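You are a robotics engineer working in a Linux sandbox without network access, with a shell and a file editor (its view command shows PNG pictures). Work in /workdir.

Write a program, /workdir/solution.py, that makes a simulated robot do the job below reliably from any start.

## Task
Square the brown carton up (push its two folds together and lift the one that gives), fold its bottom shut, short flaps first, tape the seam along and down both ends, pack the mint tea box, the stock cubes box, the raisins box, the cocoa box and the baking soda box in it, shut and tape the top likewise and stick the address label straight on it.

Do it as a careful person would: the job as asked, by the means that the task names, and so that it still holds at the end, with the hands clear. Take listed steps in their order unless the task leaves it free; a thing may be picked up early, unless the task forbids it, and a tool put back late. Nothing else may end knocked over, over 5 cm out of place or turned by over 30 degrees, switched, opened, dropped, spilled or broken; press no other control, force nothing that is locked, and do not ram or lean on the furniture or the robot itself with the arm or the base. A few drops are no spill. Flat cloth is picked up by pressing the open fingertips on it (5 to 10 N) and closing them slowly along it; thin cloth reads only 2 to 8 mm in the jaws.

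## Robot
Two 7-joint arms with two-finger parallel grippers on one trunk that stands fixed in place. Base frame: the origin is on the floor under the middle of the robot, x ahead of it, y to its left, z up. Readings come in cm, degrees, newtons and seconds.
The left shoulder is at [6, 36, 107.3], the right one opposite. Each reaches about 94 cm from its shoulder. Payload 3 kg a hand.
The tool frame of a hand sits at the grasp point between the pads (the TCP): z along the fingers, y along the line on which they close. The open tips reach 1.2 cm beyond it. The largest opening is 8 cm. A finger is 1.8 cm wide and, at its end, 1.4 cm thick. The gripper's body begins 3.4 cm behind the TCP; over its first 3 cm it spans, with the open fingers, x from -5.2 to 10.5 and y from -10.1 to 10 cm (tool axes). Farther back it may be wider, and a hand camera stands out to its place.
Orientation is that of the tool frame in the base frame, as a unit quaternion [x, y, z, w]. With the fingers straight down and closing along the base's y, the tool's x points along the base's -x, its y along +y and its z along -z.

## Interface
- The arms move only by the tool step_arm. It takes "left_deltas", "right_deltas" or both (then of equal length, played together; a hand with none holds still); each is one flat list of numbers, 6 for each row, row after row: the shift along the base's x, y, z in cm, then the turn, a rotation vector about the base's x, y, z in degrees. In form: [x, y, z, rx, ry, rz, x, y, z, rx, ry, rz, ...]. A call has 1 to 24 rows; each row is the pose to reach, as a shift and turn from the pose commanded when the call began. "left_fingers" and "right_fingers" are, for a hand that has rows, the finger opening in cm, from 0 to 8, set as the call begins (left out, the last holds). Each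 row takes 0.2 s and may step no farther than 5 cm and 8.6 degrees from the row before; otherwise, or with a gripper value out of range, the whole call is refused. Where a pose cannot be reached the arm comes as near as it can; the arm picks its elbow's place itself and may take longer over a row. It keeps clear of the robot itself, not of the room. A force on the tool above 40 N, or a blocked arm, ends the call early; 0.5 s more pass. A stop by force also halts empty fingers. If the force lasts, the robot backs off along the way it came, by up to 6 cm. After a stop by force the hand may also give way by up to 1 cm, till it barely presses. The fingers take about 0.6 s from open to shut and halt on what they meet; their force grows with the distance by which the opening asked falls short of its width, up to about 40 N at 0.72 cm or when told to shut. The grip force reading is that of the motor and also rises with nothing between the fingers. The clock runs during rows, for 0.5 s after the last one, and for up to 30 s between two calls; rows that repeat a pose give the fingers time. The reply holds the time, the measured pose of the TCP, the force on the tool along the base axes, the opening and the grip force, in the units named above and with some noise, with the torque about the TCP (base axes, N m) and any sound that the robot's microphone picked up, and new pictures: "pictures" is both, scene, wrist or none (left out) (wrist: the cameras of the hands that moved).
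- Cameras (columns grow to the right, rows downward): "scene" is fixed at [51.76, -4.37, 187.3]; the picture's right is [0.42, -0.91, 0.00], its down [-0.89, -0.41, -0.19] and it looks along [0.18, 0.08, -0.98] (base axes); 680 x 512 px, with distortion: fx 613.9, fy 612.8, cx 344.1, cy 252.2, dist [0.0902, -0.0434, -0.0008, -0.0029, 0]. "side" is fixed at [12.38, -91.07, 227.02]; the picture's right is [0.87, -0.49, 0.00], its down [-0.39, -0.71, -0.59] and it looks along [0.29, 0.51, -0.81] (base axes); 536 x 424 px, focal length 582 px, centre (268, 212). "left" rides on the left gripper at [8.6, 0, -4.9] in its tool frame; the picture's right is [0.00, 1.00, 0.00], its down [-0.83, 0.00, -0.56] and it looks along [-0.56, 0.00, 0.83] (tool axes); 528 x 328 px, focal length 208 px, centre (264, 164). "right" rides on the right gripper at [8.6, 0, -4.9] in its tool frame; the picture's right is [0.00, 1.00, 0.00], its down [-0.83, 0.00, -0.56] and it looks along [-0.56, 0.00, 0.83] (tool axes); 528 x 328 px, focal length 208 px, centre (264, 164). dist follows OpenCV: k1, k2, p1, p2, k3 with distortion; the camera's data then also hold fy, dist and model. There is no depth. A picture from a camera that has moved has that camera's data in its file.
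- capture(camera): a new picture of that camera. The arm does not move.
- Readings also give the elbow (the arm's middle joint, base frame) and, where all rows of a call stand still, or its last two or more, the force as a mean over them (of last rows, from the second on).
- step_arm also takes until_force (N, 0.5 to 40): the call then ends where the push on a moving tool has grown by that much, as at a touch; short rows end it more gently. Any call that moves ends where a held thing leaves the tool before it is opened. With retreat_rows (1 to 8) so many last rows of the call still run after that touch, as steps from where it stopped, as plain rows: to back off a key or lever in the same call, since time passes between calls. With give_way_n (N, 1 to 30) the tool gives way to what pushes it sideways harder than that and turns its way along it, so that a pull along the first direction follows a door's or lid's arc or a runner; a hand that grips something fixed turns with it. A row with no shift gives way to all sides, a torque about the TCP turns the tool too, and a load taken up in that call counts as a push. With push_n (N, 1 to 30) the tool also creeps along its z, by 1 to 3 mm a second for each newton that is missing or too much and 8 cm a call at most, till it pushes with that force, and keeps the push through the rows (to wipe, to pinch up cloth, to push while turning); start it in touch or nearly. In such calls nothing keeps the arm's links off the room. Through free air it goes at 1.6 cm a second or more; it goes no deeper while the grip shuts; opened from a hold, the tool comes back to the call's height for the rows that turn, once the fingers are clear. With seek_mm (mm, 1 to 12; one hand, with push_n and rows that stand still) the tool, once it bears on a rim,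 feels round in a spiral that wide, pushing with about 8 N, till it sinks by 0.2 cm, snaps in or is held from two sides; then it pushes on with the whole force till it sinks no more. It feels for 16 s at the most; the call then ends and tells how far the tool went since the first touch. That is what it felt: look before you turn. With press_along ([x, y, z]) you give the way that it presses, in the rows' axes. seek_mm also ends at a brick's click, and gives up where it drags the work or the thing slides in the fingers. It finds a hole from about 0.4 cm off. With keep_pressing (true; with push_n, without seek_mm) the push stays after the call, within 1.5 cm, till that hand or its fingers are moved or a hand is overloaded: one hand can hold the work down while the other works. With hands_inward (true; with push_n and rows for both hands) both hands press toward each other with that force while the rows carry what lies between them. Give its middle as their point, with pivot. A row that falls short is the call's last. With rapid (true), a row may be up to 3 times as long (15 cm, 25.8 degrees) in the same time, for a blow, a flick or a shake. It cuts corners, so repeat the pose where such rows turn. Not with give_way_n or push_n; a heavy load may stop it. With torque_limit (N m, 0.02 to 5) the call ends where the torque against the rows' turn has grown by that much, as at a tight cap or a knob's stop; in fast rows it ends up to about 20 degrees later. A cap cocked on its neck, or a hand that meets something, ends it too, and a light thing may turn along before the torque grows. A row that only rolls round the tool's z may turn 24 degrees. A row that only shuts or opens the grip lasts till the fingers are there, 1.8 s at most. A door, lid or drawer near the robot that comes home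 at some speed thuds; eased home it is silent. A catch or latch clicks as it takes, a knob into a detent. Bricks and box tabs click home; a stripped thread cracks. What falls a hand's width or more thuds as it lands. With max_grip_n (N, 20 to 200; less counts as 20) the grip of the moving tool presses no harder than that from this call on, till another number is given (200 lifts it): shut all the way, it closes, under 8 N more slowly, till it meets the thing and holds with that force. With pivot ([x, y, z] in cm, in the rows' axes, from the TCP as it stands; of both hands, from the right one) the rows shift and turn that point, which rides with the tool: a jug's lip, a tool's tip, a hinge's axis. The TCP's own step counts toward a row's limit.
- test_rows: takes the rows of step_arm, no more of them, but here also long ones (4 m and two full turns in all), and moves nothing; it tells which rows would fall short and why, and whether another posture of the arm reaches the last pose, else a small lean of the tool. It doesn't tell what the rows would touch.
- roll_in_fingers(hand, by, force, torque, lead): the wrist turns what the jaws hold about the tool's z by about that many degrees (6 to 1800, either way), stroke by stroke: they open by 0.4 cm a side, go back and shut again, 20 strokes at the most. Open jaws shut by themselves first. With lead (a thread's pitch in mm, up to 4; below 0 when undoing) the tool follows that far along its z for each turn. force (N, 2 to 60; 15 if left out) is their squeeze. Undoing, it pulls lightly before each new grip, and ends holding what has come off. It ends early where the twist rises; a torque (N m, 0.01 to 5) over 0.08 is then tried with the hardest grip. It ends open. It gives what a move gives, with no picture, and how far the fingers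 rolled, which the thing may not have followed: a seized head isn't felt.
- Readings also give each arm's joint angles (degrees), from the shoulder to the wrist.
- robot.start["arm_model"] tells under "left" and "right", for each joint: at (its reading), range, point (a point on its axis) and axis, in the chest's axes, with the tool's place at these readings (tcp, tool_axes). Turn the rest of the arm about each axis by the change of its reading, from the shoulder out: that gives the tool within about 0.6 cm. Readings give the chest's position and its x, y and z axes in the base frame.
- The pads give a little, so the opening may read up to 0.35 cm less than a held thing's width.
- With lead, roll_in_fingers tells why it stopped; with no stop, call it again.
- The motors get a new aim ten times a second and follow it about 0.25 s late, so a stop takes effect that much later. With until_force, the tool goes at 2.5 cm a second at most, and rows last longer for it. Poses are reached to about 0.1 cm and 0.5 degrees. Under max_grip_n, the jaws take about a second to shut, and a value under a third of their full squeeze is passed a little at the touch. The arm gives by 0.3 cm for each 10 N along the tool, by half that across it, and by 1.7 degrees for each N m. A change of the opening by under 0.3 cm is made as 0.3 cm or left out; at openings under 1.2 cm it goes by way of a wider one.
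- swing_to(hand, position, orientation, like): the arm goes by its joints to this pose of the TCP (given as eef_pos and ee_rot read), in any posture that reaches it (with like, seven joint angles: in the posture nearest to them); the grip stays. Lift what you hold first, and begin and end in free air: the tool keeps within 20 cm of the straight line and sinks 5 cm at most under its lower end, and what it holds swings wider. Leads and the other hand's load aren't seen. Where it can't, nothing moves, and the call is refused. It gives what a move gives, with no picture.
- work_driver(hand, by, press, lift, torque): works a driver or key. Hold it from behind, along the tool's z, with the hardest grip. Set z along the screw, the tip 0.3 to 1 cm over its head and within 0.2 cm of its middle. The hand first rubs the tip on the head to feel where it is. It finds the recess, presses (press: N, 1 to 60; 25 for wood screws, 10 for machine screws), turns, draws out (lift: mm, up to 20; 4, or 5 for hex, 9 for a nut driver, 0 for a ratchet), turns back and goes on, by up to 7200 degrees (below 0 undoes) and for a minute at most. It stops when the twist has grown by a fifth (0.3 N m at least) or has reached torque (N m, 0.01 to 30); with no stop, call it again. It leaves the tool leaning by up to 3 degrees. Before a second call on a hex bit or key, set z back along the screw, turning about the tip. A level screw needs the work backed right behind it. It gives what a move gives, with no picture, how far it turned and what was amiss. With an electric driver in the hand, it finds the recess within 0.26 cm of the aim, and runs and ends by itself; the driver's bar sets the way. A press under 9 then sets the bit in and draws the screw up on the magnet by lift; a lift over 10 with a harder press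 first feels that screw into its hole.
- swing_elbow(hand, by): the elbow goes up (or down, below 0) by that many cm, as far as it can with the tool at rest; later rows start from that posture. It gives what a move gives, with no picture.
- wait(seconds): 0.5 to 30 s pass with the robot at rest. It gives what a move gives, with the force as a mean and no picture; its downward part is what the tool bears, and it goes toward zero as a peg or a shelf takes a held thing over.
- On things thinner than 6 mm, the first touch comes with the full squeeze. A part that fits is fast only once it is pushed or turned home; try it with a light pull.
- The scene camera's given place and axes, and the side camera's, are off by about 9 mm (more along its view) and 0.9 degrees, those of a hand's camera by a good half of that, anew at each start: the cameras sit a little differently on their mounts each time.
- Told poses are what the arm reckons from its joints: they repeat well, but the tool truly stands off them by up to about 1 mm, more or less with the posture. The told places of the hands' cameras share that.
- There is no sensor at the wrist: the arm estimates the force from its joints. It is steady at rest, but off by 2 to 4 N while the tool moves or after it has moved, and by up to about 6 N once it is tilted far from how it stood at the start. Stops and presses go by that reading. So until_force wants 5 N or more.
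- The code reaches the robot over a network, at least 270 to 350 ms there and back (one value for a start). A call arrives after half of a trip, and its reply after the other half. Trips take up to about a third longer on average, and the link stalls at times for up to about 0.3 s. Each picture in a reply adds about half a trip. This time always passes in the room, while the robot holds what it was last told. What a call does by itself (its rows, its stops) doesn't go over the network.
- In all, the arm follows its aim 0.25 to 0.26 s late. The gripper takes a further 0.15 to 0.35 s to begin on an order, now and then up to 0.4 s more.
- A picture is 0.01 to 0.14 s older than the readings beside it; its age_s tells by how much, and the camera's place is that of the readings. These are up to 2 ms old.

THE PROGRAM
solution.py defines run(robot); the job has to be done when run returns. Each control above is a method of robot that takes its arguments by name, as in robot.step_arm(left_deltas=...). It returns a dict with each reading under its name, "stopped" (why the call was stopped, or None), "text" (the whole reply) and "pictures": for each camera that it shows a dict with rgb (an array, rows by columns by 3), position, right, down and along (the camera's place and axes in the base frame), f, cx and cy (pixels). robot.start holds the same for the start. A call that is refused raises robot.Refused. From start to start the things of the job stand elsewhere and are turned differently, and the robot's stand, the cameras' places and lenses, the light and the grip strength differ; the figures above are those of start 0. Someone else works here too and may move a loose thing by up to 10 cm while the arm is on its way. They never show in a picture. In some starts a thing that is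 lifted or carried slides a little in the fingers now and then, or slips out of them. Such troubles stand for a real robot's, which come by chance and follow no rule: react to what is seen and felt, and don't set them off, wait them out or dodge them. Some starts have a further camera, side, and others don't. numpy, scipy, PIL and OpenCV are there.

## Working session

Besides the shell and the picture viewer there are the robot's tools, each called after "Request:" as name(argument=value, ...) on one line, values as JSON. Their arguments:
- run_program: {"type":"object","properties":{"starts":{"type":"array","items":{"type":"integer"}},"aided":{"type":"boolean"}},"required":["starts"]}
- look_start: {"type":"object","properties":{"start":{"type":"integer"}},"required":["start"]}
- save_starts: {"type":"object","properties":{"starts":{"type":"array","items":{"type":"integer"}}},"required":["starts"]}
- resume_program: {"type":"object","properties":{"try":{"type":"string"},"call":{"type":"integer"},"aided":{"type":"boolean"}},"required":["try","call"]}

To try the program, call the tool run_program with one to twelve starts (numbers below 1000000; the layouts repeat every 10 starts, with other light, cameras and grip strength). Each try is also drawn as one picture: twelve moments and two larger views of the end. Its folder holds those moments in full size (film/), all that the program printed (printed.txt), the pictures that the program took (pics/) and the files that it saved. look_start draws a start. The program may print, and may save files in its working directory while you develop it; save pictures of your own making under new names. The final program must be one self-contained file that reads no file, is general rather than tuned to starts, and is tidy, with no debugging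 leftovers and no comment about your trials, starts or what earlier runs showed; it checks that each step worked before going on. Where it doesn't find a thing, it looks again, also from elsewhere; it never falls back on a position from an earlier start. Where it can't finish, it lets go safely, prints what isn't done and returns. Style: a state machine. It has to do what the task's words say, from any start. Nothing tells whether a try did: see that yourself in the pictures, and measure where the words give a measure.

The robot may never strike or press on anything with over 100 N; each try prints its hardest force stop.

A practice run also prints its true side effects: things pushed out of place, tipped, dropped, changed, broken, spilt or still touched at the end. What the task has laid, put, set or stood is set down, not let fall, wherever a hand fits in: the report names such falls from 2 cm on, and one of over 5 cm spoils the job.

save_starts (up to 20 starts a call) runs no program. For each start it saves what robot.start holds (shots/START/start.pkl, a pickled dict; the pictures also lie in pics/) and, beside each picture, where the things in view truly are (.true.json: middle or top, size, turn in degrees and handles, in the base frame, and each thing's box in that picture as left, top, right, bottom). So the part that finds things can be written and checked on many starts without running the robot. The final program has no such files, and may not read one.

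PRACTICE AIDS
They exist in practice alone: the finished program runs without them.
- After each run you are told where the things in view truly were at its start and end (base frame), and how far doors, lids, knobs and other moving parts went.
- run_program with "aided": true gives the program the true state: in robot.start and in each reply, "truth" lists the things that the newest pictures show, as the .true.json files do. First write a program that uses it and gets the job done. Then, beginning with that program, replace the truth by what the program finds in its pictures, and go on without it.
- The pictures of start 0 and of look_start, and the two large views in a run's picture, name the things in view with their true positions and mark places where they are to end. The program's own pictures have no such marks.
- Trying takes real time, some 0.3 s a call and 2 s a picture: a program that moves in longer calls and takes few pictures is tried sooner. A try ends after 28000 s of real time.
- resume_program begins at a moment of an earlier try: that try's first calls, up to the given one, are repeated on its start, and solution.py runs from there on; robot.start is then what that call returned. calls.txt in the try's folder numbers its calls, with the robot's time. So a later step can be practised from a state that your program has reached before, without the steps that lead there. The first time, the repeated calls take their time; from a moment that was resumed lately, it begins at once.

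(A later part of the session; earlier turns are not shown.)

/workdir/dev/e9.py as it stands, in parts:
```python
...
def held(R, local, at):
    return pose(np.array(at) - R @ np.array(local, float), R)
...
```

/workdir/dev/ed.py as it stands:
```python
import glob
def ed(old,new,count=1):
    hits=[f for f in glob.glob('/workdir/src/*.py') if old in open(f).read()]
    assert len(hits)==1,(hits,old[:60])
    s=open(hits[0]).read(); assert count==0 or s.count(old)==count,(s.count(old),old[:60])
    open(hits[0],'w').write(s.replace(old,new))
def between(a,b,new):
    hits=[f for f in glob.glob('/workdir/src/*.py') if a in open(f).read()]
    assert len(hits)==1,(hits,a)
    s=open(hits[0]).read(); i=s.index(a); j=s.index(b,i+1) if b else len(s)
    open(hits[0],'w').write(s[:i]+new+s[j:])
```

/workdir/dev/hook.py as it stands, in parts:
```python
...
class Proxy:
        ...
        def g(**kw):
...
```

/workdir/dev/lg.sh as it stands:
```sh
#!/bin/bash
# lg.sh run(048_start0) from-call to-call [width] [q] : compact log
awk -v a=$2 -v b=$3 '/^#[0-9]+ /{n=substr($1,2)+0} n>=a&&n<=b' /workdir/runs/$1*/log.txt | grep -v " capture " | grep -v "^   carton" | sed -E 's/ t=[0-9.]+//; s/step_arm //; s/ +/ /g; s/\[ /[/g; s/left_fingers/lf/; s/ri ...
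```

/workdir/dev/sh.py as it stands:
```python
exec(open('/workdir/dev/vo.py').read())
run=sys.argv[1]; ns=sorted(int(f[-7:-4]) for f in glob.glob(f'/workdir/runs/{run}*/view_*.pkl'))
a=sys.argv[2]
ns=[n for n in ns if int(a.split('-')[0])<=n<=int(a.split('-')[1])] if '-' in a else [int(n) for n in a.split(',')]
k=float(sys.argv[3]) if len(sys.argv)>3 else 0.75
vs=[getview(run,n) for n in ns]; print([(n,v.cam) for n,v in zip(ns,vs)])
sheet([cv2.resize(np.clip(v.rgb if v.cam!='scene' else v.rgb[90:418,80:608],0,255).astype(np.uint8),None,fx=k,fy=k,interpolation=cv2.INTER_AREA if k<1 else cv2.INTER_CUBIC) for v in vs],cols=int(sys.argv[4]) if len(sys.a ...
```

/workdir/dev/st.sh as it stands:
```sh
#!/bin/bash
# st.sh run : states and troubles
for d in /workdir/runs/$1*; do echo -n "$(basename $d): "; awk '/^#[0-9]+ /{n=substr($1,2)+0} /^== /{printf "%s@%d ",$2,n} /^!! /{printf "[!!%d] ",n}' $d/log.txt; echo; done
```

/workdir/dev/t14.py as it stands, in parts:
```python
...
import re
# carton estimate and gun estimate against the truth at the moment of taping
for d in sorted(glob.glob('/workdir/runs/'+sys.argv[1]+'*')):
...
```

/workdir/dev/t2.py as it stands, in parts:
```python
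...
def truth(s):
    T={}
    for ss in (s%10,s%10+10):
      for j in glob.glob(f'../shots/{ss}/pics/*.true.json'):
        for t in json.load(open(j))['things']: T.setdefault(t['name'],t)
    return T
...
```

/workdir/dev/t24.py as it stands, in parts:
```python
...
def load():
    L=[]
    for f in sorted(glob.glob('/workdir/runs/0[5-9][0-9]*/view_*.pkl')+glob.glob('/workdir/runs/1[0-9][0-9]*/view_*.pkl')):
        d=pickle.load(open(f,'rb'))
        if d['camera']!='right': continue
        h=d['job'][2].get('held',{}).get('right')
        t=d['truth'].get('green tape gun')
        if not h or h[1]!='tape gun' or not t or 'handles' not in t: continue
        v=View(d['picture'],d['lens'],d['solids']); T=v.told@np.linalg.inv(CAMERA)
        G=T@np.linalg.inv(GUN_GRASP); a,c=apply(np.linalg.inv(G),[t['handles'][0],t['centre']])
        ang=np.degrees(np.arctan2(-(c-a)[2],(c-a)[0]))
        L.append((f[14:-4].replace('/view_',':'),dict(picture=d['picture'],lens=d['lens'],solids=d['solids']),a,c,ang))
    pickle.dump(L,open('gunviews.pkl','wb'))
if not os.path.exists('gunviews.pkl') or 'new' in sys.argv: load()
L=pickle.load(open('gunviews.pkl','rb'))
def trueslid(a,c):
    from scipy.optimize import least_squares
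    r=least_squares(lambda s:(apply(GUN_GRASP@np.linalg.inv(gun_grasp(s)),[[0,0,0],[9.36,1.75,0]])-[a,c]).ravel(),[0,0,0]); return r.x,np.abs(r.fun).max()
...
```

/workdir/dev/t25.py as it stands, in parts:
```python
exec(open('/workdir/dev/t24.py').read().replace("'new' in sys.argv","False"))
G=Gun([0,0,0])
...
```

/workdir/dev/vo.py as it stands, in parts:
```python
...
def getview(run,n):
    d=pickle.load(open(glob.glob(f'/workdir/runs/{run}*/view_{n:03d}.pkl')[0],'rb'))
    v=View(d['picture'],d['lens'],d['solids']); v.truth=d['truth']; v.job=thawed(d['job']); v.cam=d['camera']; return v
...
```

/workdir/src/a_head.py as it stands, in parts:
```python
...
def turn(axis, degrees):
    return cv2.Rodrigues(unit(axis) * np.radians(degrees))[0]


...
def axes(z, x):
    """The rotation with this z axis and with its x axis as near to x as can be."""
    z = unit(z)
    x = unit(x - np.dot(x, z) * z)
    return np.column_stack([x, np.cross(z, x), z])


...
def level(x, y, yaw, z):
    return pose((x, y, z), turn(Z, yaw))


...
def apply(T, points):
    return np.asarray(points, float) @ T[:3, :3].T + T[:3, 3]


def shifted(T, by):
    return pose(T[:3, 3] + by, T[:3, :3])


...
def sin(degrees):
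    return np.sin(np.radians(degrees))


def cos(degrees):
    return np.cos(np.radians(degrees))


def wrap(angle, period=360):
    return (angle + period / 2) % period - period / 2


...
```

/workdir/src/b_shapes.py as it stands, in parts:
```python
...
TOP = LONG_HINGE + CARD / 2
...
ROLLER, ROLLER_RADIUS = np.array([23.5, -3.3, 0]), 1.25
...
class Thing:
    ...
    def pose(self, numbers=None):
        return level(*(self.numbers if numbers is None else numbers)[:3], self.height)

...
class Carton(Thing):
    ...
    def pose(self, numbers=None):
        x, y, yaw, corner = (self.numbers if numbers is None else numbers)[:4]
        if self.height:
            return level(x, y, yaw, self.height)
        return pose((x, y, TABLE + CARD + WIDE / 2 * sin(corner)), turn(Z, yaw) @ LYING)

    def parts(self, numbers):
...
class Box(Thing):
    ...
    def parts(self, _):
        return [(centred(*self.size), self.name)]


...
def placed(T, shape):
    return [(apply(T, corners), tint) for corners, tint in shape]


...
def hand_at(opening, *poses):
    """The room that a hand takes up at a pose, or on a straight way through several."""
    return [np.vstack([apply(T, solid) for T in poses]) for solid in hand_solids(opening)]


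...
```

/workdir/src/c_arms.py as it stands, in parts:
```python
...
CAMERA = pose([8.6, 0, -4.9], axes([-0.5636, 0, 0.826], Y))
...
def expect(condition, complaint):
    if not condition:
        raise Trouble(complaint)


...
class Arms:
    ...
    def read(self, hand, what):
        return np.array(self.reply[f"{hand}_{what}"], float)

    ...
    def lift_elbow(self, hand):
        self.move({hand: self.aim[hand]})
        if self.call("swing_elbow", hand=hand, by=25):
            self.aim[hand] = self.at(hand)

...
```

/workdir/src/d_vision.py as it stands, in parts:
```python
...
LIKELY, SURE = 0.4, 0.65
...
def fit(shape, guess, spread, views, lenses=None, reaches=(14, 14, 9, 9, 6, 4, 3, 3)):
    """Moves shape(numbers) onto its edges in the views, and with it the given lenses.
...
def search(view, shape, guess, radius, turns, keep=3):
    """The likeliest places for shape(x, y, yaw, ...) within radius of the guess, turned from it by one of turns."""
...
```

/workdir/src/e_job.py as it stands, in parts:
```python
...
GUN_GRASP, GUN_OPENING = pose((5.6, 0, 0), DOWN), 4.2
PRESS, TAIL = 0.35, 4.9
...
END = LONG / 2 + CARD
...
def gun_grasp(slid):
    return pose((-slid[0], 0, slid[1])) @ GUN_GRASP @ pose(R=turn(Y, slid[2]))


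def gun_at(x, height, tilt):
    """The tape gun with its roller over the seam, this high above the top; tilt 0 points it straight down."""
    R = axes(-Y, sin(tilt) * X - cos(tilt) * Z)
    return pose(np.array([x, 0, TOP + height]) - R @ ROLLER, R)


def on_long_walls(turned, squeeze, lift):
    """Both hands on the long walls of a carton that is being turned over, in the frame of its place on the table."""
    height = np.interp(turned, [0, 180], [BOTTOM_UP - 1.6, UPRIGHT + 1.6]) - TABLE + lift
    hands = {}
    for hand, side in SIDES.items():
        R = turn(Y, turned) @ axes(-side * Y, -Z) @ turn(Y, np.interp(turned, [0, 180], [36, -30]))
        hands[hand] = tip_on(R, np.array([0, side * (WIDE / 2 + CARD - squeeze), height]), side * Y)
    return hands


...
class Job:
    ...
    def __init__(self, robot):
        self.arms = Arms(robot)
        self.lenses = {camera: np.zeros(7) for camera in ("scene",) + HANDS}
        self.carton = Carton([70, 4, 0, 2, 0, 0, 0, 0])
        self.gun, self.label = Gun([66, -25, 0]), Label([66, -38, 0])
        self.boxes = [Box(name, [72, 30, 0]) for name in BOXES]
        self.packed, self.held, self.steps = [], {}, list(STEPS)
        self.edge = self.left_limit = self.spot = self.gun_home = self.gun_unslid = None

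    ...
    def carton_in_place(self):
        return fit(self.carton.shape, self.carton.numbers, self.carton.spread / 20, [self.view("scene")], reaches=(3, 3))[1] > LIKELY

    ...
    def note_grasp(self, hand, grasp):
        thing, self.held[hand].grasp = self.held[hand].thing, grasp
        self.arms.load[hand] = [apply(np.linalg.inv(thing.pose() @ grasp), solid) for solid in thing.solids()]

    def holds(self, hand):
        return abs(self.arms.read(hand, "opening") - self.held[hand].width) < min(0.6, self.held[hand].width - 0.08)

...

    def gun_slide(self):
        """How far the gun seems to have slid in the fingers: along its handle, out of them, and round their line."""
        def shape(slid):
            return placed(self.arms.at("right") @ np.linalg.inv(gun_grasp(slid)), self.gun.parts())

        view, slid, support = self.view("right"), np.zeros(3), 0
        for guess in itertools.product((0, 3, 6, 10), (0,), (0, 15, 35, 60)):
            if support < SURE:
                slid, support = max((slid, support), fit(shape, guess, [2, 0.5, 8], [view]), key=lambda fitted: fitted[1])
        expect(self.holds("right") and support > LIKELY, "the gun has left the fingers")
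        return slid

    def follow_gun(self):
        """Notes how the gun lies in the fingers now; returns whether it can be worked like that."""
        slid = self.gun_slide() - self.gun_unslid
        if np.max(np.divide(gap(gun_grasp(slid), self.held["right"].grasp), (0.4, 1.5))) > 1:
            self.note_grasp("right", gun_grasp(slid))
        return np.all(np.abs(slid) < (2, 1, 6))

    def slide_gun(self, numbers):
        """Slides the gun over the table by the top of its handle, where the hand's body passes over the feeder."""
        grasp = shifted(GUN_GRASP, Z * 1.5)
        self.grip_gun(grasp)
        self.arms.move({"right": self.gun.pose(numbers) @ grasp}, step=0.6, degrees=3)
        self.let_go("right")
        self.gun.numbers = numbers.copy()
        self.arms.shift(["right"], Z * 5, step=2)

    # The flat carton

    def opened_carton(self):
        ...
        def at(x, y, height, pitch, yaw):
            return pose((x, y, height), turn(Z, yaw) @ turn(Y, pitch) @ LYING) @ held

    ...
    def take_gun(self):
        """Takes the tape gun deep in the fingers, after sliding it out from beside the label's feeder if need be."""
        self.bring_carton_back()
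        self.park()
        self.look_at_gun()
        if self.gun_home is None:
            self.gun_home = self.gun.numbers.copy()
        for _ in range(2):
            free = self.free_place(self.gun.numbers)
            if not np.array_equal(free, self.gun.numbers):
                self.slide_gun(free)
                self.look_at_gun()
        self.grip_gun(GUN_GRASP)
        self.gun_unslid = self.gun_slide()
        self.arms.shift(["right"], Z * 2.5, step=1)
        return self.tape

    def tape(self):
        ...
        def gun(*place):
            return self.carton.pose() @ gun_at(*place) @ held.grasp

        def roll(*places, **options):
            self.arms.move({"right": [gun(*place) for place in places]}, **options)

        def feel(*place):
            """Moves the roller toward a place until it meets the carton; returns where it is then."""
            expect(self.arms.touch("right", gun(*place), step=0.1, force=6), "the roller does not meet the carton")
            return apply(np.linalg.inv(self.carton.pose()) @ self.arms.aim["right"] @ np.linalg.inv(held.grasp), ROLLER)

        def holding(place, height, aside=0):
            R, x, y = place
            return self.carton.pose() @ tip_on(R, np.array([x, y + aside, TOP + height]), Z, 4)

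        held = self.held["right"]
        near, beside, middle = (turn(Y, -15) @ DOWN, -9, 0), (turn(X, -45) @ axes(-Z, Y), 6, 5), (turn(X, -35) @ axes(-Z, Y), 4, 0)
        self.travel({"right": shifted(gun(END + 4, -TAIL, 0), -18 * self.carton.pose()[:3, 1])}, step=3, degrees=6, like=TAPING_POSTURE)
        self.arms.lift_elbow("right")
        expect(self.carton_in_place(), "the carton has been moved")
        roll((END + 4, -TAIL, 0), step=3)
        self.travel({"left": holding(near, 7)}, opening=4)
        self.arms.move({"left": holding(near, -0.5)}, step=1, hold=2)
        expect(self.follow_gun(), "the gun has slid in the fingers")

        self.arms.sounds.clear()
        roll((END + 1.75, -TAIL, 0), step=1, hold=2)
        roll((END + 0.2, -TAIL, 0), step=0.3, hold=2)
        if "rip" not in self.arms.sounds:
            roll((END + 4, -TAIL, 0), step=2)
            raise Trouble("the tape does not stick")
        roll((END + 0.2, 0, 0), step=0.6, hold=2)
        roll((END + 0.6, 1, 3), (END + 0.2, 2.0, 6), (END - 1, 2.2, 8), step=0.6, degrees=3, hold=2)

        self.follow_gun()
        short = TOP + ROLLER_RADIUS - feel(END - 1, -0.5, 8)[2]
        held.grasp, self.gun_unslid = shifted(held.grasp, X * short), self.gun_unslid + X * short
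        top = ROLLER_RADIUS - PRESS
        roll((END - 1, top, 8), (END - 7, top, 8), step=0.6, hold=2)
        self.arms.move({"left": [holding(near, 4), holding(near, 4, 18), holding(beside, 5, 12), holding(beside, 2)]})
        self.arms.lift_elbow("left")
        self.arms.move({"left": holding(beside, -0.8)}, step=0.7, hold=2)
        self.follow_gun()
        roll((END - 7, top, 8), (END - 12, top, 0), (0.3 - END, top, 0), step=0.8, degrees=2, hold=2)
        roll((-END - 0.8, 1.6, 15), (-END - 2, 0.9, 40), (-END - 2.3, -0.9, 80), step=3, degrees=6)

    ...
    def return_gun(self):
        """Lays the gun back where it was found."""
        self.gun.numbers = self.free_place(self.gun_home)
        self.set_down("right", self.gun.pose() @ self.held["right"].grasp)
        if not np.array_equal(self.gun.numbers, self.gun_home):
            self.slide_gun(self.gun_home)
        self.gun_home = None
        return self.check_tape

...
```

View /workdir/v/a.png

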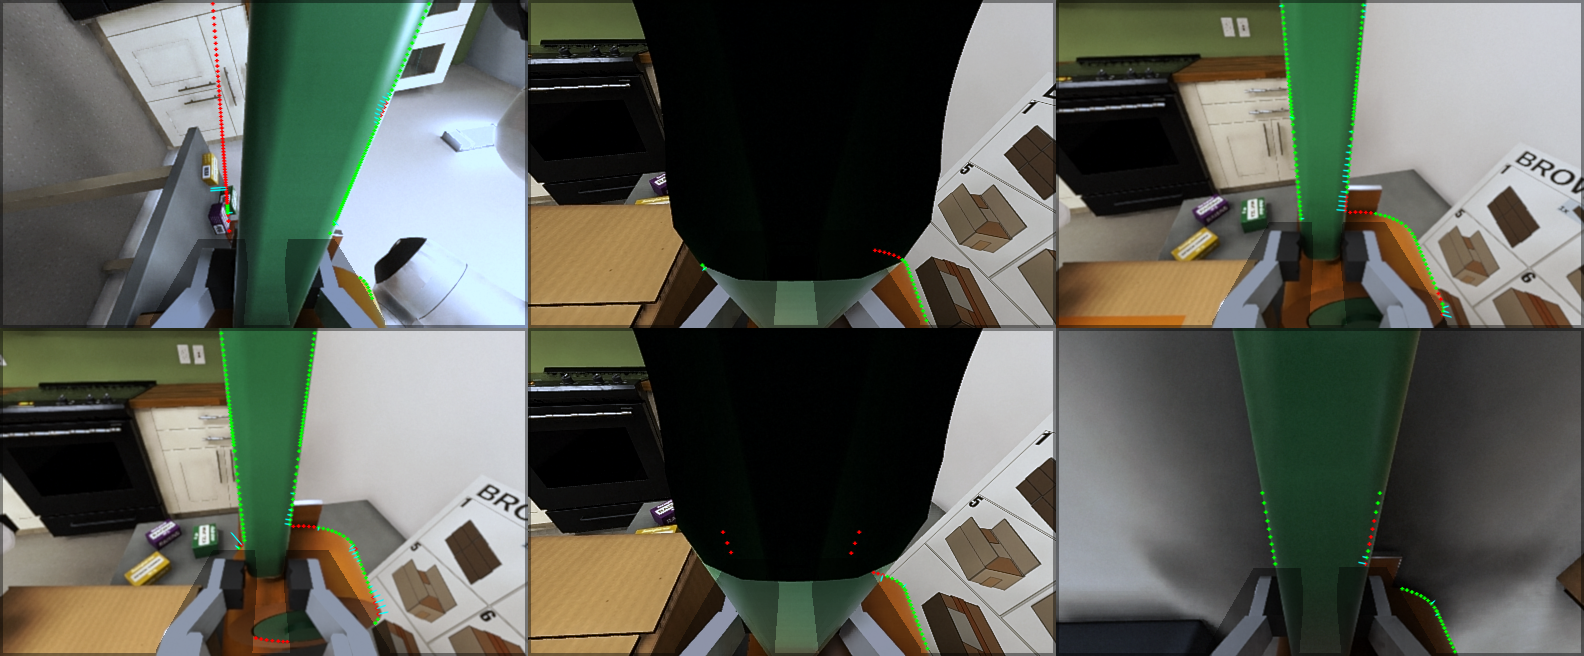

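```bash
cd /workdir/dev; cat ../runs/063_start22/printed.txt; ./lg.sh 083_start33 116 126 150 | grep -v "fit ?"; ./lg.sh 083_start33 154 159 150 | grep -v "fit ?";  ./lg.sh 083_start31 177 189 250 q | grep -v "fit ?"; cat tp.py | head -20
```

```text
fold_long_flaps: a move ended early: stopped in row 22 (right hand): the force on the tool changed by as much as was asked; the commanded pose now lies on the row's line, as far along as the tool got
tape: the gun has slid in the fingers
tape: the gun has slid in the fingers
tape: the gun has slid in the fingers
tape: the gun has slid in the fingers
Giving up: too many tries
Not done: tape its bottom; pack the boxes; fold its top shut; tape its top; stick the label on
#116 |r p=[77.2 -15.2 104.8] F=[-3.3 -2.9 -6.1] 
#117 |r p=[77.2 -15.2 104.8] F=[-3.2 -3.1 -5.9] 
#118 swing_elbow hand=right by=25 |r p=[77.2 -15.2 104.8] F=[-3.4 -1.1 -7.1] right hand OOR: row 1
 fit carton 1 views [61.2 5.2 -8.0 87.2 51.7 94.1 52.8 89.3] -> [61.3 5.2 -8.0 87.2 51.4 94.1 52.5 89.3] 1.00
#120 |r p=[79.7 2.7 104.9] F=[-2.4 -0.1 -6.7] 
#121 lf=4.0 |l p=[52.9 6.4 100.4] F=[0.7 0.1 1.0] 
#122 |l p=[53.0 6.4 93.2] F=[1.1 -0.3 10.0] 
#124 |r p=[77.6 3.4 104.5] F=[-2.6 -0.1 -6.6] 
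#125 |r p=[76.2 3.5 104.5] F=[1.1 -1.3 -6.6] 
#126 |r p=[79.8 3.1 104.5] F=[-3.9 -0.5 -5.8] 
!! the tape does not stick
#154 |r p=[77.2 3.6 104.5] F=[-3.0 -1.1 -6.6] 
#155 |r p=[75.8 3.8 104.6] F=[0.6 -1.9 -6.1] heard: rip
#156 |r p=[75.8 3.8 109.5] F=[0.1 -2.2 -6.6] 
#157 |r p=[72.1 4.4 112.0] F=[-3.1 -0.2 -8.5] 
#159 until_force=6 |r p=[72.0 4.4 111.1] F=[-3.5 -0.7 -4.3] heard: snap, rip ; stopped in row 12 TOUCH
#177 |l p=[65.6 3.4 93.3] F=[-0.7 -1.9 11.2] q=[2, 32, 23, 102, 32, 45, -100] 
#179 |r p=[33.7 9.0 93.2] F=[-9.3 0.1 -2.5] q=[-7, 21, 51, 149, 139, 67, -81] heard: rip, rip
#181 |r p=[42.5 6.7 103.5] F=[-0.8 0.3 -4.5] q=[-13, 48, 44, 120, 88, 102, -23] the right wrist leant on something, up to 14 N ; heard: snap
#182 |r p=[39.8 7.2 103.6] F=[0.4 -0.8 -4.2] q=[-13, 46, 45, 124, 89, 101, -26] the right wrist leant on something, up to 10 N
#183 |l p=[69.1 25.1 101.4] F=[-1.9 -2.9 0.3] q=[-14, 23, 18, 99, 30, 67, -112] 
== return_gun
#184 |l p=[69.2 32.1 101.5] F=[-1.6 -3.9 0.8] q=[-19, 24, 16, 98, 29, 71, -116] |r p=[39.8 -32.0 116.7] F=[-0.1 -0.3 -5.3] q=[-62, 14, 39, 138, 69, 142, -5] 
#185 |r p=[39.8 -32.0 121.7] F=[-0.7 -1.1 -7.2] q=[-63, 6, 40, 139, 79, 148, 2] 
!! the right arm does not reach that far
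#186 |l p=[35.9 34.0 106.0] F=[0.4 -1.7 0.4] q=[-20, -50, 22, 160, 18, 68, -12] 
#187 swing_to hand=left |l p=[36.0 34.0 106.] F=[1.1 -0.9 1.6] q=[2, -46, 2, 161, 2, 66, 2] 
#188 |l p=[36.0 34.0 106.] F=[1.3 -0.9 1.5] q=[2, -46, 2, 161, 2, 66, 2] |r p=[39.8 -32.0 121.7] F=[1.3 0.2 -3.6] q=[-63, 6, 40, 139, 79, 148, 2] 
#189 |r p=[39.9 -32.0 121.8] F=[0.1 -0.3 -4.7] q=[-63, 6, 40, 139, 79, 149, 3] 
import re,sys,glob
for d in sorted(glob.glob(f'/workdir/runs/{sys.argv[1]}*')):
    L=open(d+'/log.txt').read().split('== ')
    for s in L:
        if s.startswith('tape'):
            out=[]
            for l in s.split('\n'):
                m=re.match(r'#(\d+) step_arm.*\|r n=\d+ p=\[([^\]]*)\] F=\[([^\]]*)\]',l)
                if m:
                    F=[round(float(x)) for x in m[3].split()]; h=re.search(r'heard: ([a-z, ]+)',l); h=''.join(w.strip()[0] for w in h[1].split(',')) if h else ''
                    out.append(f"{m[1]}({F[0]},{F[1]},{F[2]}){h}")
                if l.startswith('!!'): out.append(l[:40])
            k=int(sys.argv[2]) if len(sys.argv)>2 else 6
            print(d[-2:],' '.join(out[-k:] if k>0 else out[:-k]))
```

```bash
cd /workdir/dev; cat > tq.py <<'E'
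import re,sys,glob,numpy as np
for d in sorted(sum([glob.glob(f'/workdir/runs/{a}*') for a in sys.argv[1:]],[])):
    L=open(d+'/log.txt').read().split('== ')
    for s in L:
        if s.startswith('tape'):
            R=[]; left=0
            for l in s.split('\n'):
                if '|l n=' in l and 'step_arm' in l: left+=1
                m=re.match(r'#(\d+) step_arm.*\|r n=\d+ p=\[([^\]]*)\] F=\[([^\]]*)\]',l)
                if m and left>=2:
                    h=re.search(r'heard: ([a-z, ]+)',l); h=''.join(w.strip()[0] for w in h[1].split(',')) if h else '-'
                    R.append((m[1],np.array(m[3].split(),float),h))
            if len(R)>2: print(d[-11:],R[0][0],'dF',(R[1][1]-R[0][1])[0].round(1),(R[2][1]-R[0][1])[0].round(1),' '.join(r[2] for r in R))
E
python3 tq.py 063 083
```

```text
063_start20 97 dF 0.2 4.1 - - r r r - - r r r rr r rst
063_start21 118 dF -0.3 5.6 - - r rr - - rr rrr - rr s - -
063_start22 125 dF -1.6 -1.3 - - - - - -
063_start22 151 dF -1.0 0.3 - - - - - -
063_start22 185 dF 0.5 -0.3 - - - - - -
063_start22 219 dF 1.6 0.2 - - - - -
063_start23 134 dF -4.2 4.3 - - - - - r rr rrr - rr s - -
063_start23 200 dF 0.9 5.9 - - r rr - - rr rrr - rr s - -
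063_start24 104 dF 1.5 7.3 - - - - - - - rr - rr s - -
063_start25 105 dF -0.6 4.2 - - - rr - r rr rrr - rr s - -
063_start25 308 dF -0.2 5.3 - - r srr - r rr rrr - rrsr s - -
063_start26 115 dF -0.1 3.8 - - r r - - rr rrr - rr s - -
063_start26 299 dF 0.5 6.8 - - r rr - - rr rrr - rrsr s - -
063_start27 110 dF 0.8 4.5 - - - - - - - - - - - - - - - - -
063_start28 125 dF 0.2 5.8 - - r r - r rr rrr - rr s - -
063_start28 345 dF -0.2 4.1 - - r rr - r rr rrr - rrsr s - -
063_start29 105 dF 0.5 5.6 - - - - - - - - - - - - - - - - - - - - -
063_start29 178 dF 0.2 7.7 - - r rr - - rr rrr - rr s - -
063_start29 375 dF 0.4 6.0 - - r rr - - rr rrr - rrsr s - -
083_start30 108 dF 3.8 1.9 - r r - r rr rrr - s - - - - - -
083_start30 151 dF 5.1 1.0 - r r - r rr rrr - s - - - - -
083_start30 193 dF 4.0 1.4 - r r - r rr rrr - s - - - - - -
083_start30 236 dF 3.4 0.9 - r r - r rr s - - - - - - -
083_start31 112 dF 4.4 3.9 - r rr - - rr rrr - - - s - - - - - -
083_start31 163 dF 7.2 4.7 - r r - r rr rrr - rr s -
083_start32 117 dF -0.1 -0.8 - - - - - -
083_start32 150 dF 5.4 2.5 - r rr - - - srrr - rrr -
083_start32 220 dF 6.7 1.2 - r rr - - - sr - r -
083_start32 305 dF 6.4 4.1 - r rr - - - srr - r -
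083_start32 376 dF -1.7 -0.9 - - - - - -
083_start33 124 dF 3.7 -1.3 - - - - - - - - - -
083_start33 154 dF 3.6 3.1 - r - - sr rr rrr - - -
083_start33 211 dF 3.2 -1.7 - - - - - - - - - -
083_start33 267 dF 3.7 0.4 - - - - - - - - -
```

```bash
cd /workdir/dev; cat > t26.py <<'E'
exec(open('/workdir/dev/t24.py').read().replace("'new' in sys.argv","False"))
for n,d,a,c,ang in L:
    run,k=n.split(':')
    if not run.startswith(tuple(sys.argv[1:])): continue
    v=getview(run,int(k)); J=v.job; t=v.truth.get('brown carton inside'); s,r=trueslid(a,c)
    T=v.told@np.linalg.inv(CAMERA); G=T@np.linalg.inv(gun_grasp(s)); ro=apply(G,ROLLER)
    C=level(*t['top'][:2],wrap(t['yaw'],180),J.carton.height); p=apply(np.linalg.inv(C),ro)
    if p[0]>14 and abs(p[1])<5: print(n,'true slid',s,'roller in true carton',p,'carton est',J.carton.numbers[:4],'true',t['top'][:2],t['yaw'])
E
python3 t26.py 083_start33 083_start30 083_start32 063_start2[4] 063_start24 063_start29 | cut -c5-
```

```text
start24:103 true slid [-0.14  0.01  0.19] roller in true carton [14.98 -1.23 -8.26] carton est [63.3   0.97 -9.69 88.53] true [63.6, 1.8] 172.0
start29:104 true slid [-0.3  -0.08 -0.11] roller in true carton [15.26 -1.18 -8.17] carton est [64.07 -1.43 -8.49 87.29] true [64.3, -0.2] 172.0
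start29:177 true slid [-0.28 -0.13 -0.1 ] roller in true carton [15.4  -0.93 -8.18] carton est [ 63.52  -1.01 -12.45  92.21] true [63.5, -0.6] 170.0
start29:374 true slid [-0.34 -0.09  0.08] roller in true carton [15.09 -0.05 -0.69] carton est [ 63.57  -2.76 -11.37  89.01] true [63.7, -3.0] -10.0
start30:107 true slid [-0.1  -0.03 -0.06] roller in true carton [14.85  0.14  0.37] carton est [ 66.36  -0.61 -10.58  88.14] true [66.6, -1.4] 172.0
start30:150 true slid [-0.11 -0.05  0.14] roller in true carton [14.88 -0.02  0.41] carton est [66.25 -1.04 -9.23 88.54] true [66.6, -1.4] 172.0
start30:192 true slid [-0.1  -0.13  0.2 ] roller in true carton [14.85 -0.34  0.38] carton est [66.25 -1.1  -9.35 88.31] true [66.6, -1.4] 172.0
start30:235 true slid [-0.18 -0.07  0.22] roller in true carton [14.94  0.05  0.47] carton est [66.21 -1.12 -8.91 88.13] true [66.5, -1.5] 172.0
start32:115 true slid [-0.17  2.78 -7.93] roller in true carton [14.81  4.97  0.96] carton est [ 66.2   -1.48 -10.06  87.34] true [66.6, -1.3] 170.0
start32:149 true slid [-0.02 -0.08  0.65] roller in true carton [14.65 -0.9   0.3 ] carton est [ 66.16  -1.49 -10.07  87.46] true [66.7, -0.8] 169.0
start32:219 true slid [ 0.05 -0.11  0.21] roller in true carton [14.7  -0.55  0.24] carton est [67.71 -1.14 -9.69 87.4 ] true [68.2, -1.1] 171.0
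start32:304 true slid [ 0.05 -0.06  0.21] roller in true carton [14.68 -0.2   0.2 ] carton est [ 65.61  -1.06 -12.27  87.23] true [66.0, -1.1] 168.0
start32:374 true slid [ 0.03  2.41 -0.83] roller in true carton [14.63  2.77  0.29] carton est [ 66.82  -1.06 -12.35  87.14] true [67.3, -1.2] 168.0
start33:123 true slid [-0.2   0.03 -0.79] roller in true carton [15.27  0.14  0.49] carton est [61.24  5.23 -7.98 87.19] true [61.5, 5.9] 170.0
start33:153 true slid [-0.28  0.04  0.16] roller in true carton [15.1  -0.01  0.54] carton est [61.05  5.7  -8.82 87.45] true [61.3, 5.7] 171.0
start33:210 true slid [-0.14  0.06 -2.89] roller in true carton [15.11  0.64  0.46] carton est [61.12  5.72 -8.85 87.03] true [61.5, 5.8] 171.0
start33:266 true slid [-0.3  -0.04 -0.36] roller in true carton [15.1   0.12  0.53] carton est [61.17  5.76 -8.77 86.86] true [61.5, 5.7] 171.0
```

```bash
cd /workdir/dev; python3 - <<'E'
from ed import *
between('''    def gun_slide(self):''','''    def slide_gun(''','''    def follow_gun(self):
        """Measures how the gun lies in the fingers, and notes that if it has slid; returns whether the grip is still good."""
        def shape(slid):
            return placed(self.arms.at("right") @ level(0, *slid[3:], 0) @ np.linalg.inv(gun_grasp(slid)), self.gun.parts())

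        view, slid, support = self.view("right"), None, -1
        view.robot_solids = hand_at(2.2, self.arms.at("right"))
        for guess in itertools.product((0, 3, 6), (0, 2.5), (0, -15, 15, 35), (0,), (0, 5, -5)):
            if support < 0.75:
                fitted = fit(shape, guess, [2, 1, 8, 0.3, 3], [view], reaches=(20, 14, 14, 9, 9, 6, 4, 3, 3))
                slid, support = max((slid, support), fitted, key=lambda pair: pair[1])
        expect(self.holds("right") and support > LIKELY, "the gun has left the fingers")
        before, now = (apply(np.linalg.inv(grasp), ROLLER) for grasp in (self.held["right"].grasp, gun_grasp(slid)))
        if np.linalg.norm(now - before) > 0.8:
            self.note_grasp("right", gun_grasp(slid))
        return np.all(np.abs(slid[:3]) < (2, 1, 15))

''')
ed("        self.gun_unslid = self.gun_slide()\n","")
ed("self.gun_home = self.gun_unslid = None","self.gun_home = None")
ed('''        short = TOP + ROLLER_RADIUS - feel(END - 1, -0.5, 8)[2]
        held.grasp, self.gun_unslid = shifted(held.grasp, X * short), self.gun_unslid + X * short
''','''        held.grasp = shifted(held.grasp, X * (TOP + ROLLER_RADIUS - feel(END - 1, -0.5, 8)[2]))
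''')
ed('''        roll((END + 0.2, -TAIL, 0), step=0.3, hold=2)
''','''        free = self.arms.read("right", "wrist_force")
        for far in END + np.array([0.3, 0.05, -0.2, -0.45]):
            roll((far, -TAIL, 0), step=0.3, hold=2)
            if (self.arms.read("right", "wrist_force") - free) @ self.carton.pose()[:3, 0] > 4.8:
                break
''')
ed("roll((END + 0.2, 0, 0), step=0.6, hold=2)","roll((far, 0, 0), step=0.6, hold=2)")
ed('''        self.arms.lift_elbow("right")
        expect(self.carton_in_place(), "the carton has been moved")
        roll((END + 4, -TAIL, 0), step=3)
''','''        self.arms.lift_elbow("right")
        expect(self.follow_gun(), "the gun has slid in the fingers")
        expect(self.carton_in_place(), "the carton has been moved")
        roll((END + 4, -TAIL, 0), step=3)
''')
E
./build.py resume=083_start33:115 stop=turn_over
```

```text
/workdir/runs/083_start33/state_115_tape.pkl
```

Request:
resume_program(try="runs/083_start33", call=115, aided=true)

```text
start 33: the program ran to its end; ended at 531 s after 126 calls; force stops 0; side effects: none; picture: runs/084_start33/film.png
truly, at the start (base frame, cm): mint tea box middle [57.7, 35.3, 76.0], turned -165.0 degrees; brown carton inside top [66.5, 20.5, 81.8], turned -90.0 degrees; stock cubes box middle [62.7, 50.3, 75.3], turned -129.0 degrees; raisins box middle [88.7, 26.0, 75.6], turned -89.0 degrees; cocoa box middle [69.6, 39.8, 76.0], turned -124.0 degrees; baking soda box middle [84.0, 48.5, 75.5], turned -159.0 degrees; address label middle [61.5, -28.0, 81.5], turned -90.0 degrees; brown carton left bottom flap middle [62.5, 24.0, 74.8], turned to 0.0 degrees (shut 90.0, open 0.0); brown carton front bottom flap middle [62.1, 20.5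, 74.2], turned to 0.0 degrees (shut 90.0, open 0.0); brown carton left wall middle [71.0, 24.0, 74.8], turned to 2.0 degrees (shut 90.0, open 0.0); brown carton right bottom flap middle [62.5, 2.0, 74.4], turned to -0.0 degrees (shut 90.0, open 0.0); brown carton back bottom flap middle [62.1, 5.5, 75.1], turned to 0.0 degrees (shut 90.0, open 0.0); brown carton left top flap middle [79.5, 24.0, 74.8], turned to 0.0 degrees (shut 90.0, open 0.0); brown carton front top flap middle [79.9, 20.5, 74.2], turned to 0.0 degrees (shut 90.0, open 0.0); label feeder middle [64.1, -28.0, 77.7], turned -90.0 degrees
truly, at the end (base frame, cm): brown carton middle [62.9, 13.3, 86.6], turned 171.0 degrees; mint tea box middle [57.0, 44.2, 76.0], turned -135.0 degrees; brown carton inside top [61.7, 5.7, 91.1], turned 171.0 degrees; stock cubes box middle [62.7, 50.3, 75.3], turned -129.0 degrees; raisins box middle [88.7, 26.0, 75.6], turned -89.0 degrees; cocoa box middle [69.0, 43.9, 76.0], turned -180.0 degrees; baking soda box middle [84.0, 48.5, 75.5], turned -159.0 degrees; address label middle [61.5, -28.0, 81.5], turned -90.0 degrees; brown carton left bottom flap middle [68.7, 4.8, 91.1], turned to 94.0 degrees (shut 90.0, open 0.0); brown carton left wall middle [72.4, 4.1, 86.6], turned to 87.4 degrees (shut 90.0, open 0.0); brown carton front bottom flap middle [62.3, 9.5, 91.7], turned to 90.4 degrees (shut 90.0, open 0.0); brown carton back bottom flap middle [60.5, 2.0, 91.7], turned to 90.4 degrees (shut 90.0, open 0.0); brown carton back wall middle [59.9, -1.8, 86.6], turned to 92.6 degrees (shut 90.0, open 0.0); brown carton right bottom flap middle [54.1, 6.7, 91.2], turned to 92.5 degrees (shut 90.0, open 0.0); brown carton left top flap middle [72.4, 4.1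, 78.2], turned to 0.0 degrees (shut 90.0, open 0.0); brown carton back top flap middle [59.9, -1.7, 77.8], turned to 1.4 degrees (shut 90.0, open 0.0)
truly, parts that move: brown carton left bottom flap turns from 90 (shut) to 0 (open) degrees: 0 at the start, 0 to 155.8 on the way, 94 at the end; brown carton front bottom flap turns from 90 (shut) to 0 (open) degrees: 0 at the start, -1.5 to 90.4 on the way, 90.4 at the end; brown carton left wall turns from 90 (shut) to 0 (open) degrees: 2 at the start, 2 to 135 on the way, 87.4 at the end; brown carton right bottom flap turns from 90 (shut) to 0 (open) degrees: -0 at the start, -0 to 153 on the way, 92.5 at the end; brown carton back bottom flap turns from 90 (shut) to 0 (open) degrees: 0 at the start, -2.5 to 90.4 on the way, 90.4 at the end; brown carton left top flap turns from 90 (shut) to 0 (open) degrees: 0 at the start, 0 to 0 on the way, 0 at the end; brown carton front top flap turns from 90 (shut) to 0 (open) degrees: 0 at the start, 0 to 1.5 on the way, 0.7 at the end; brown carton right wall turns from 90 (shut) to 0 (open) degrees: 2 at the start, 2 to 135 on the way, 87.4 at the end
check_tape: tape is missing
halted
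```

```bash
cd /workdir/dev; ./st.sh 084; ./lg.sh 084_start33 125 160 130 | grep -v "fit ? 1 views \[ *[0-9]* *0 *[1-9]"; python3 tq.py 084;  python3 sh.py 084_start33 150-172 0.8 3
```

```text
084_start33: tape@0 return_gun@146 check_tape@157 [!!167] take_gun@172 tape@187 return_gun@220 check_tape@231 
#125 |r p=[77.5 2.9 104.8] F=[-2.6 -1.1 -7.0] 
#126 |r p=[76.2 3.0 104.9] F=[1.8 -1.1 -7.5] 
#127 |r p=[76.0 3.0 104.9] F=[2.1 -1.1 -6.7] heard: rip
#128 |r p=[75.7 3.0 104.9] F=[1.1 -0.9 -7.0] 
#129 |r p=[75.4 3.1 104.9] F=[1.2 -0.7 -7.6] 
#130 |r p=[75.4 3.1 109.9] F=[-0.8 -1.5 -7.0] 
#131 |r p=[72.3 3.6 112.2] F=[-2.6 -1.6 -8.6] 
 fit ? 1 views [0 0 0 0 0] -> [-0.1 -0.1 0.3 0.1 0.2] 1.00
#133 until_force=6 |r p=[72.2 3.7 111.2] F=[-2.8 -0.6 -3.6] heard: snap, rip ; stopped in row 14 TOUCH
#134 |r p=[66.4 4.5 111.2] F=[-3.0 -1.4 4.1] heard: rip, rip
#135 |l p=[67.9 9.5 95.4] F=[-2.4 -2.6 2.0] 
#136 |l p=[67.9 9.5 95.4] F=[-2.7 -2.7 1.9] 
#137 swing_elbow hand=left by=25 |l p=[67.9 9.5 95.4] F=[-2.7 -2.6 1.9] left hand OOR: row 1
#138 |l p=[68.0 9.6 93.3] F=[-3.1 -2.4 16.2] 
 fit ? 1 views [0 0 0 0 0] -> [0.0 -0.1 0.0 0.2 -0.2] 0.93
#140 |r p=[53.6 6.3 110.9] F=[-0.2 -1.3 4.4] heard: rip, rip, rip
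#141 |r p=[30.9 9.5 97.2] F=[-3.2 1.6 -8.0] 
#142 |l p=[65.2 4.7 93.3] F=[-2.9 -0.9 14.4] 
 fit ? 1 views [0 0 0 0 0] -> [0.3 0.1 -2.5 -0.0 0.9] 1.00
#144 |r p=[32.7 9.1 93.3] F=[-8.6 -0.6 -7.1] 
#145 |r p=[39.4 8.1 103.8] F=[-3.9 -1.6 -8.4] 
#146 |l p=[68.2 26.5 101.5] F=[-0.9 -2.6 1.7] 
== return_gun
#147 |r p=[73.1 -16.2 94.1] F=[-1.7 0.1 -3.3] heard: snap
#148 |r p=[73.1 -16.3 80.0] F=[0.8 -0.1 -1.7] 
#149 until_force=7 |r p=[73.2 -16.3 77.0] F=[-0.4 -0.5 0.6] stopped in row 18 TOUCH
#150 rf=4.2 |r p=[73.2 -16.3 77.0] F=[-1.4 -0.5 0.6] 
#151 |r p=[73.1 -16.3 82.0] F=[-0.7 -0.2 0.1] 
#152 |r p=[73.3 -16.3 81.9] F=[-0.4 -0.1 1.5] 
#153 until_force=10 |r p=[73.4 -16.2 78.4] F=[-2.4 0.1 0.0] 
#154 rf=0.0 |r p=[73.4 -16.2 78.4] F=[-2.9 -0.3 -0.2] 
#155 |r p=[69.4 -16.3 78.4] F=[-1.5 -0.1 -0.3] 
#156 rf=4.2 |r p=[69.4 -16.3 78.4] F=[-0.6 0.1 -0.3] 
#157 |r p=[69.4 -16.2 83.4] F=[-1.5 0.6 0.5] 
== check_tape
#158 |l p=[54.8 21.2 108.0] F=[-0.3 0.1 0.8] |r p=[50.7 -8.4 108.0] F=[0.0 -0.8 0.5] 
084_start33 125 dF 4.4 4.7 - - r - - - - sr rr rrr - - -
084_start33 197 dF 3.6 3.8 - r - - - r - r rr rrr - rr s -
[(159, 'left'), (160, 'right'), (161, 'scene'), (164, 'left'), (167, 'right'), (170, 'left'), (171, 'right'), (172, 'scene')]
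```

View /workdir/v/a.png

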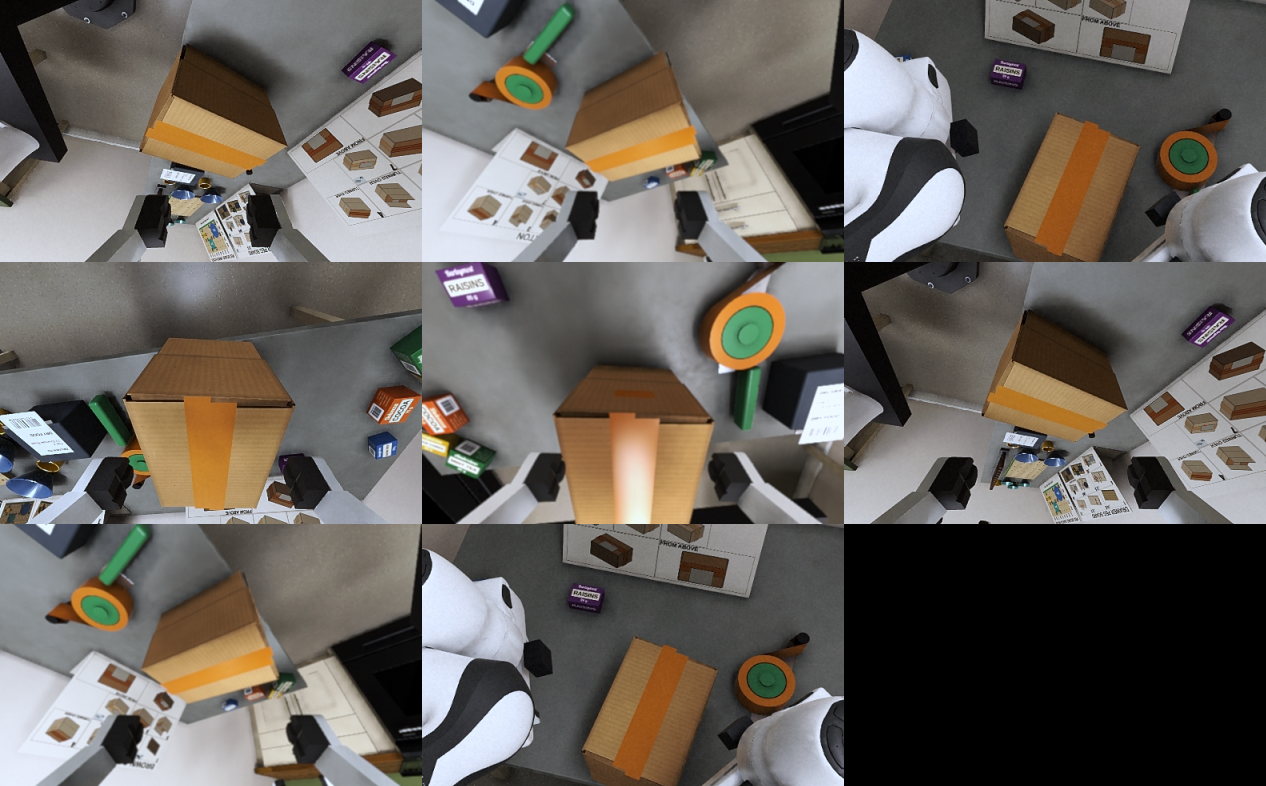

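```bash
cd /workdir/dev; cat > t27.py <<'E'
exec(open('/workdir/dev/t24.py').read().replace("'new' in sys.argv","False"))
run=sys.argv[1]
for f in sorted(glob.glob(f'/workdir/runs/{run}*/view_*.pkl')):
    k=int(f[-7:-4])
    if not int(sys.argv[2])<=k<=int(sys.argv[3]): continue
    v=getview(run,k); J=v.job; t=v.truth.get('brown carton inside'); g=v.truth.get('green tape gun')
    w=[v.truth.get('brown carton'+n) for n in ('',' left wall',' right wall',' back wall')]
    out=f"{k} {v.cam} est {J.carton.numbers[:4]} true {t['top']} {t['yaw']} tilt {w[0]['tilt']} ends {[x['centre'] for x in w[1:3] if x]}"
    if v.cam=='right' and J.held:
        T=v.told@np.linalg.inv(CAMERA); G=T@np.linalg.inv(GUN_GRASP); a,c=apply(np.linalg.inv(G),[g['handles'][0],g['centre']]); s,r=trueslid(a,c)
        out+=f" slid {s} {r:.1f}"
    print(out)
E
python3 t27.py 084_start33 116 161; python3 t27.py 084_start33 187 236 | cut -c1-150
```

```text
119 right est [61.24  5.23 -7.98 87.19] true [61.5, 5.3, 91.1] 172.0 tilt 90 ends [[72.3, 3.7, 86.6]] slid [-0.21  0.05 -0.21] 0.1
120 scene est [61.24  5.23 -7.98 87.19] true [61.5, 5.3, 91.1] 172.0 tilt 90 ends [[72.3, 3.7, 86.6]]
124 right est [61.24  5.23 -7.98 87.19] true [61.5, 5.8, 91.1] 171.0 tilt 90 ends [[72.3, 3.7, 86.6], [50.2, 7.6, 86.6]] slid [-0.21  0.03 -0.2 ] 0.2
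132 right est [61.24  5.23 -7.98 87.19] true [61.5, 5.8, 91.1] 171.0 tilt 90 ends [[72.3, 3.7, 86.6], [50.2, 7.6, 86.6]] slid [-0.08  0.04 -0.03] 0.1
139 right est [61.24  5.23 -7.98 87.19] true [61.5, 5.8, 91.1] 171.0 tilt 90 ends [[72.3, 4.0, 86.6], [50.2, 7.6, 86.6]] slid [-0.1   0.02  0.07] 0.1
143 right est [61.24  5.23 -7.98 87.19] true [61.5, 5.8, 91.1] 171.0 tilt 90 ends [[72.2, 4.0, 86.6], [50.2, 7.6, 86.6]] slid [-0.15  0.04  0.02] 0.1
159 left est [61.24  5.23 -7.98 87.19] true [61.7, 5.8, 91.1] 171.0 tilt 90 ends [[72.4, 4.1, 86.6], [50.3, 7.6, 86.6]]
160 right est [61.24  5.23 -7.98 87.19] true [61.7, 5.8, 91.1] 171.0 tilt 90 ends [[72.4, 4.1, 86.6], [50.3, 7.6, 86.6]]
161 scene est [61.24  5.23 -7.98 87.19] true [61.7, 5.8, 91.1] 171.0 tilt 90 ends [[72.4, 4.1, 86.6], [50.3, 7.6, 86.6]]
191 right est [61.4   5.76 -8.52 87.07] true [61.7, 5.8, 91.1] 171.0 tilt 90 ends [[72.4, 4.1, 86.6], [50.3, 7.6, 86.6]] slid [-0.2   0.11 -0.7 ] 0.2
192 scene est [61.4   5.76 -8.52 87.07] true [61.7, 5.8, 91.1] 171.0 tilt 90 ends [[72.4, 4.1, 86.6], [50.3, 7.6, 86.6]]
196 right est [61.4   5.76 -8.52 87.07] true [61.7, 5.7, 91.1] 171.0 tilt 90 ends [[72.4, 4.1, 86.6], [50.3, 7.5, 86.6]] slid [-0.24  0.1  -0.74] 0.1
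204 right est [61.4   5.76 -8.52 87.07] true [61.7, 5.7, 91.1] 171.0 tilt 90 ends [[72.4, 4.1, 86.6], [50.3, 7.5, 86.6]] slid [-0.11  0.09 -0.73] 0.1
211 right est [61.4   5.76 -8.52 87.07] true [61.7, 5.7, 91.1] 171.0 tilt 90 ends [[72.4, 4.1, 86.6], [50.3, 7.5, 86.6]] slid [-0.11  0.11 -0.29] 0.2
215 right est [61.4   5.76 -8.52 87.07] true [61.7, 5.7, 91.1] 171.0 tilt 90 ends [[72.4, 4.0, 86.6], [50.3, 7.4, 86.6]] slid [-0.17  0.08 -0.01] 0.1
217 right est [61.4   5.76 -8.52 87.07] true [61.8, 5.7, 91.1] 171.0 tilt 90 ends [[72.5, 4.0, 86.6], [50.4, 7.4, 86.6]] slid [-0.19  0.13 -0.32] 0.7
233 left est [61.4   5.76 -8.52 87.07] true [61.7, 5.7, 91.1] 171.0 tilt 90 ends [[72.4, 4.1, 86.6], [50.3, 7.5, 86.6]]
234 right est [61.4   5.76 -8.52 87.07] true [61.7, 5.7, 91.1] 171.0 tilt 90 ends [[72.4, 4.1, 86.6], [50.3, 7.5, 86.6]]
235 scene est [61.4   5.76 -8.52 87.07] true [61.7, 5.7, 91.1] 171.0 tilt 90 ends [[72.4, 4.1, 86.6], [50.3, 7.5, 86.6]]
```

```bash
cd /workdir/dev; python3 - <<'E'
from ed import *
between('''def gun_at(''','''def on_long_walls''','''def gun_at(corner, x, height, tilt):
    """The tape gun with its roller along the end walls and over the seam, this high above the top; tilt 0 is straight down."""
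    R = turn(Z, corner - 90) @ axes(-Y, sin(tilt) * X - cos(tilt) * Z)
    return pose(np.array([x, 0, TOP + height]) - R @ ROLLER, R)


''')
ed("gun_at(*place) @ held.grasp","gun_at(self.carton.numbers[3], *place) @ held.grasp")
E
./build.py resume=083_start33:115 stop=return_gun
```

```text
/workdir/runs/083_start33/state_115_tape.pkl
```

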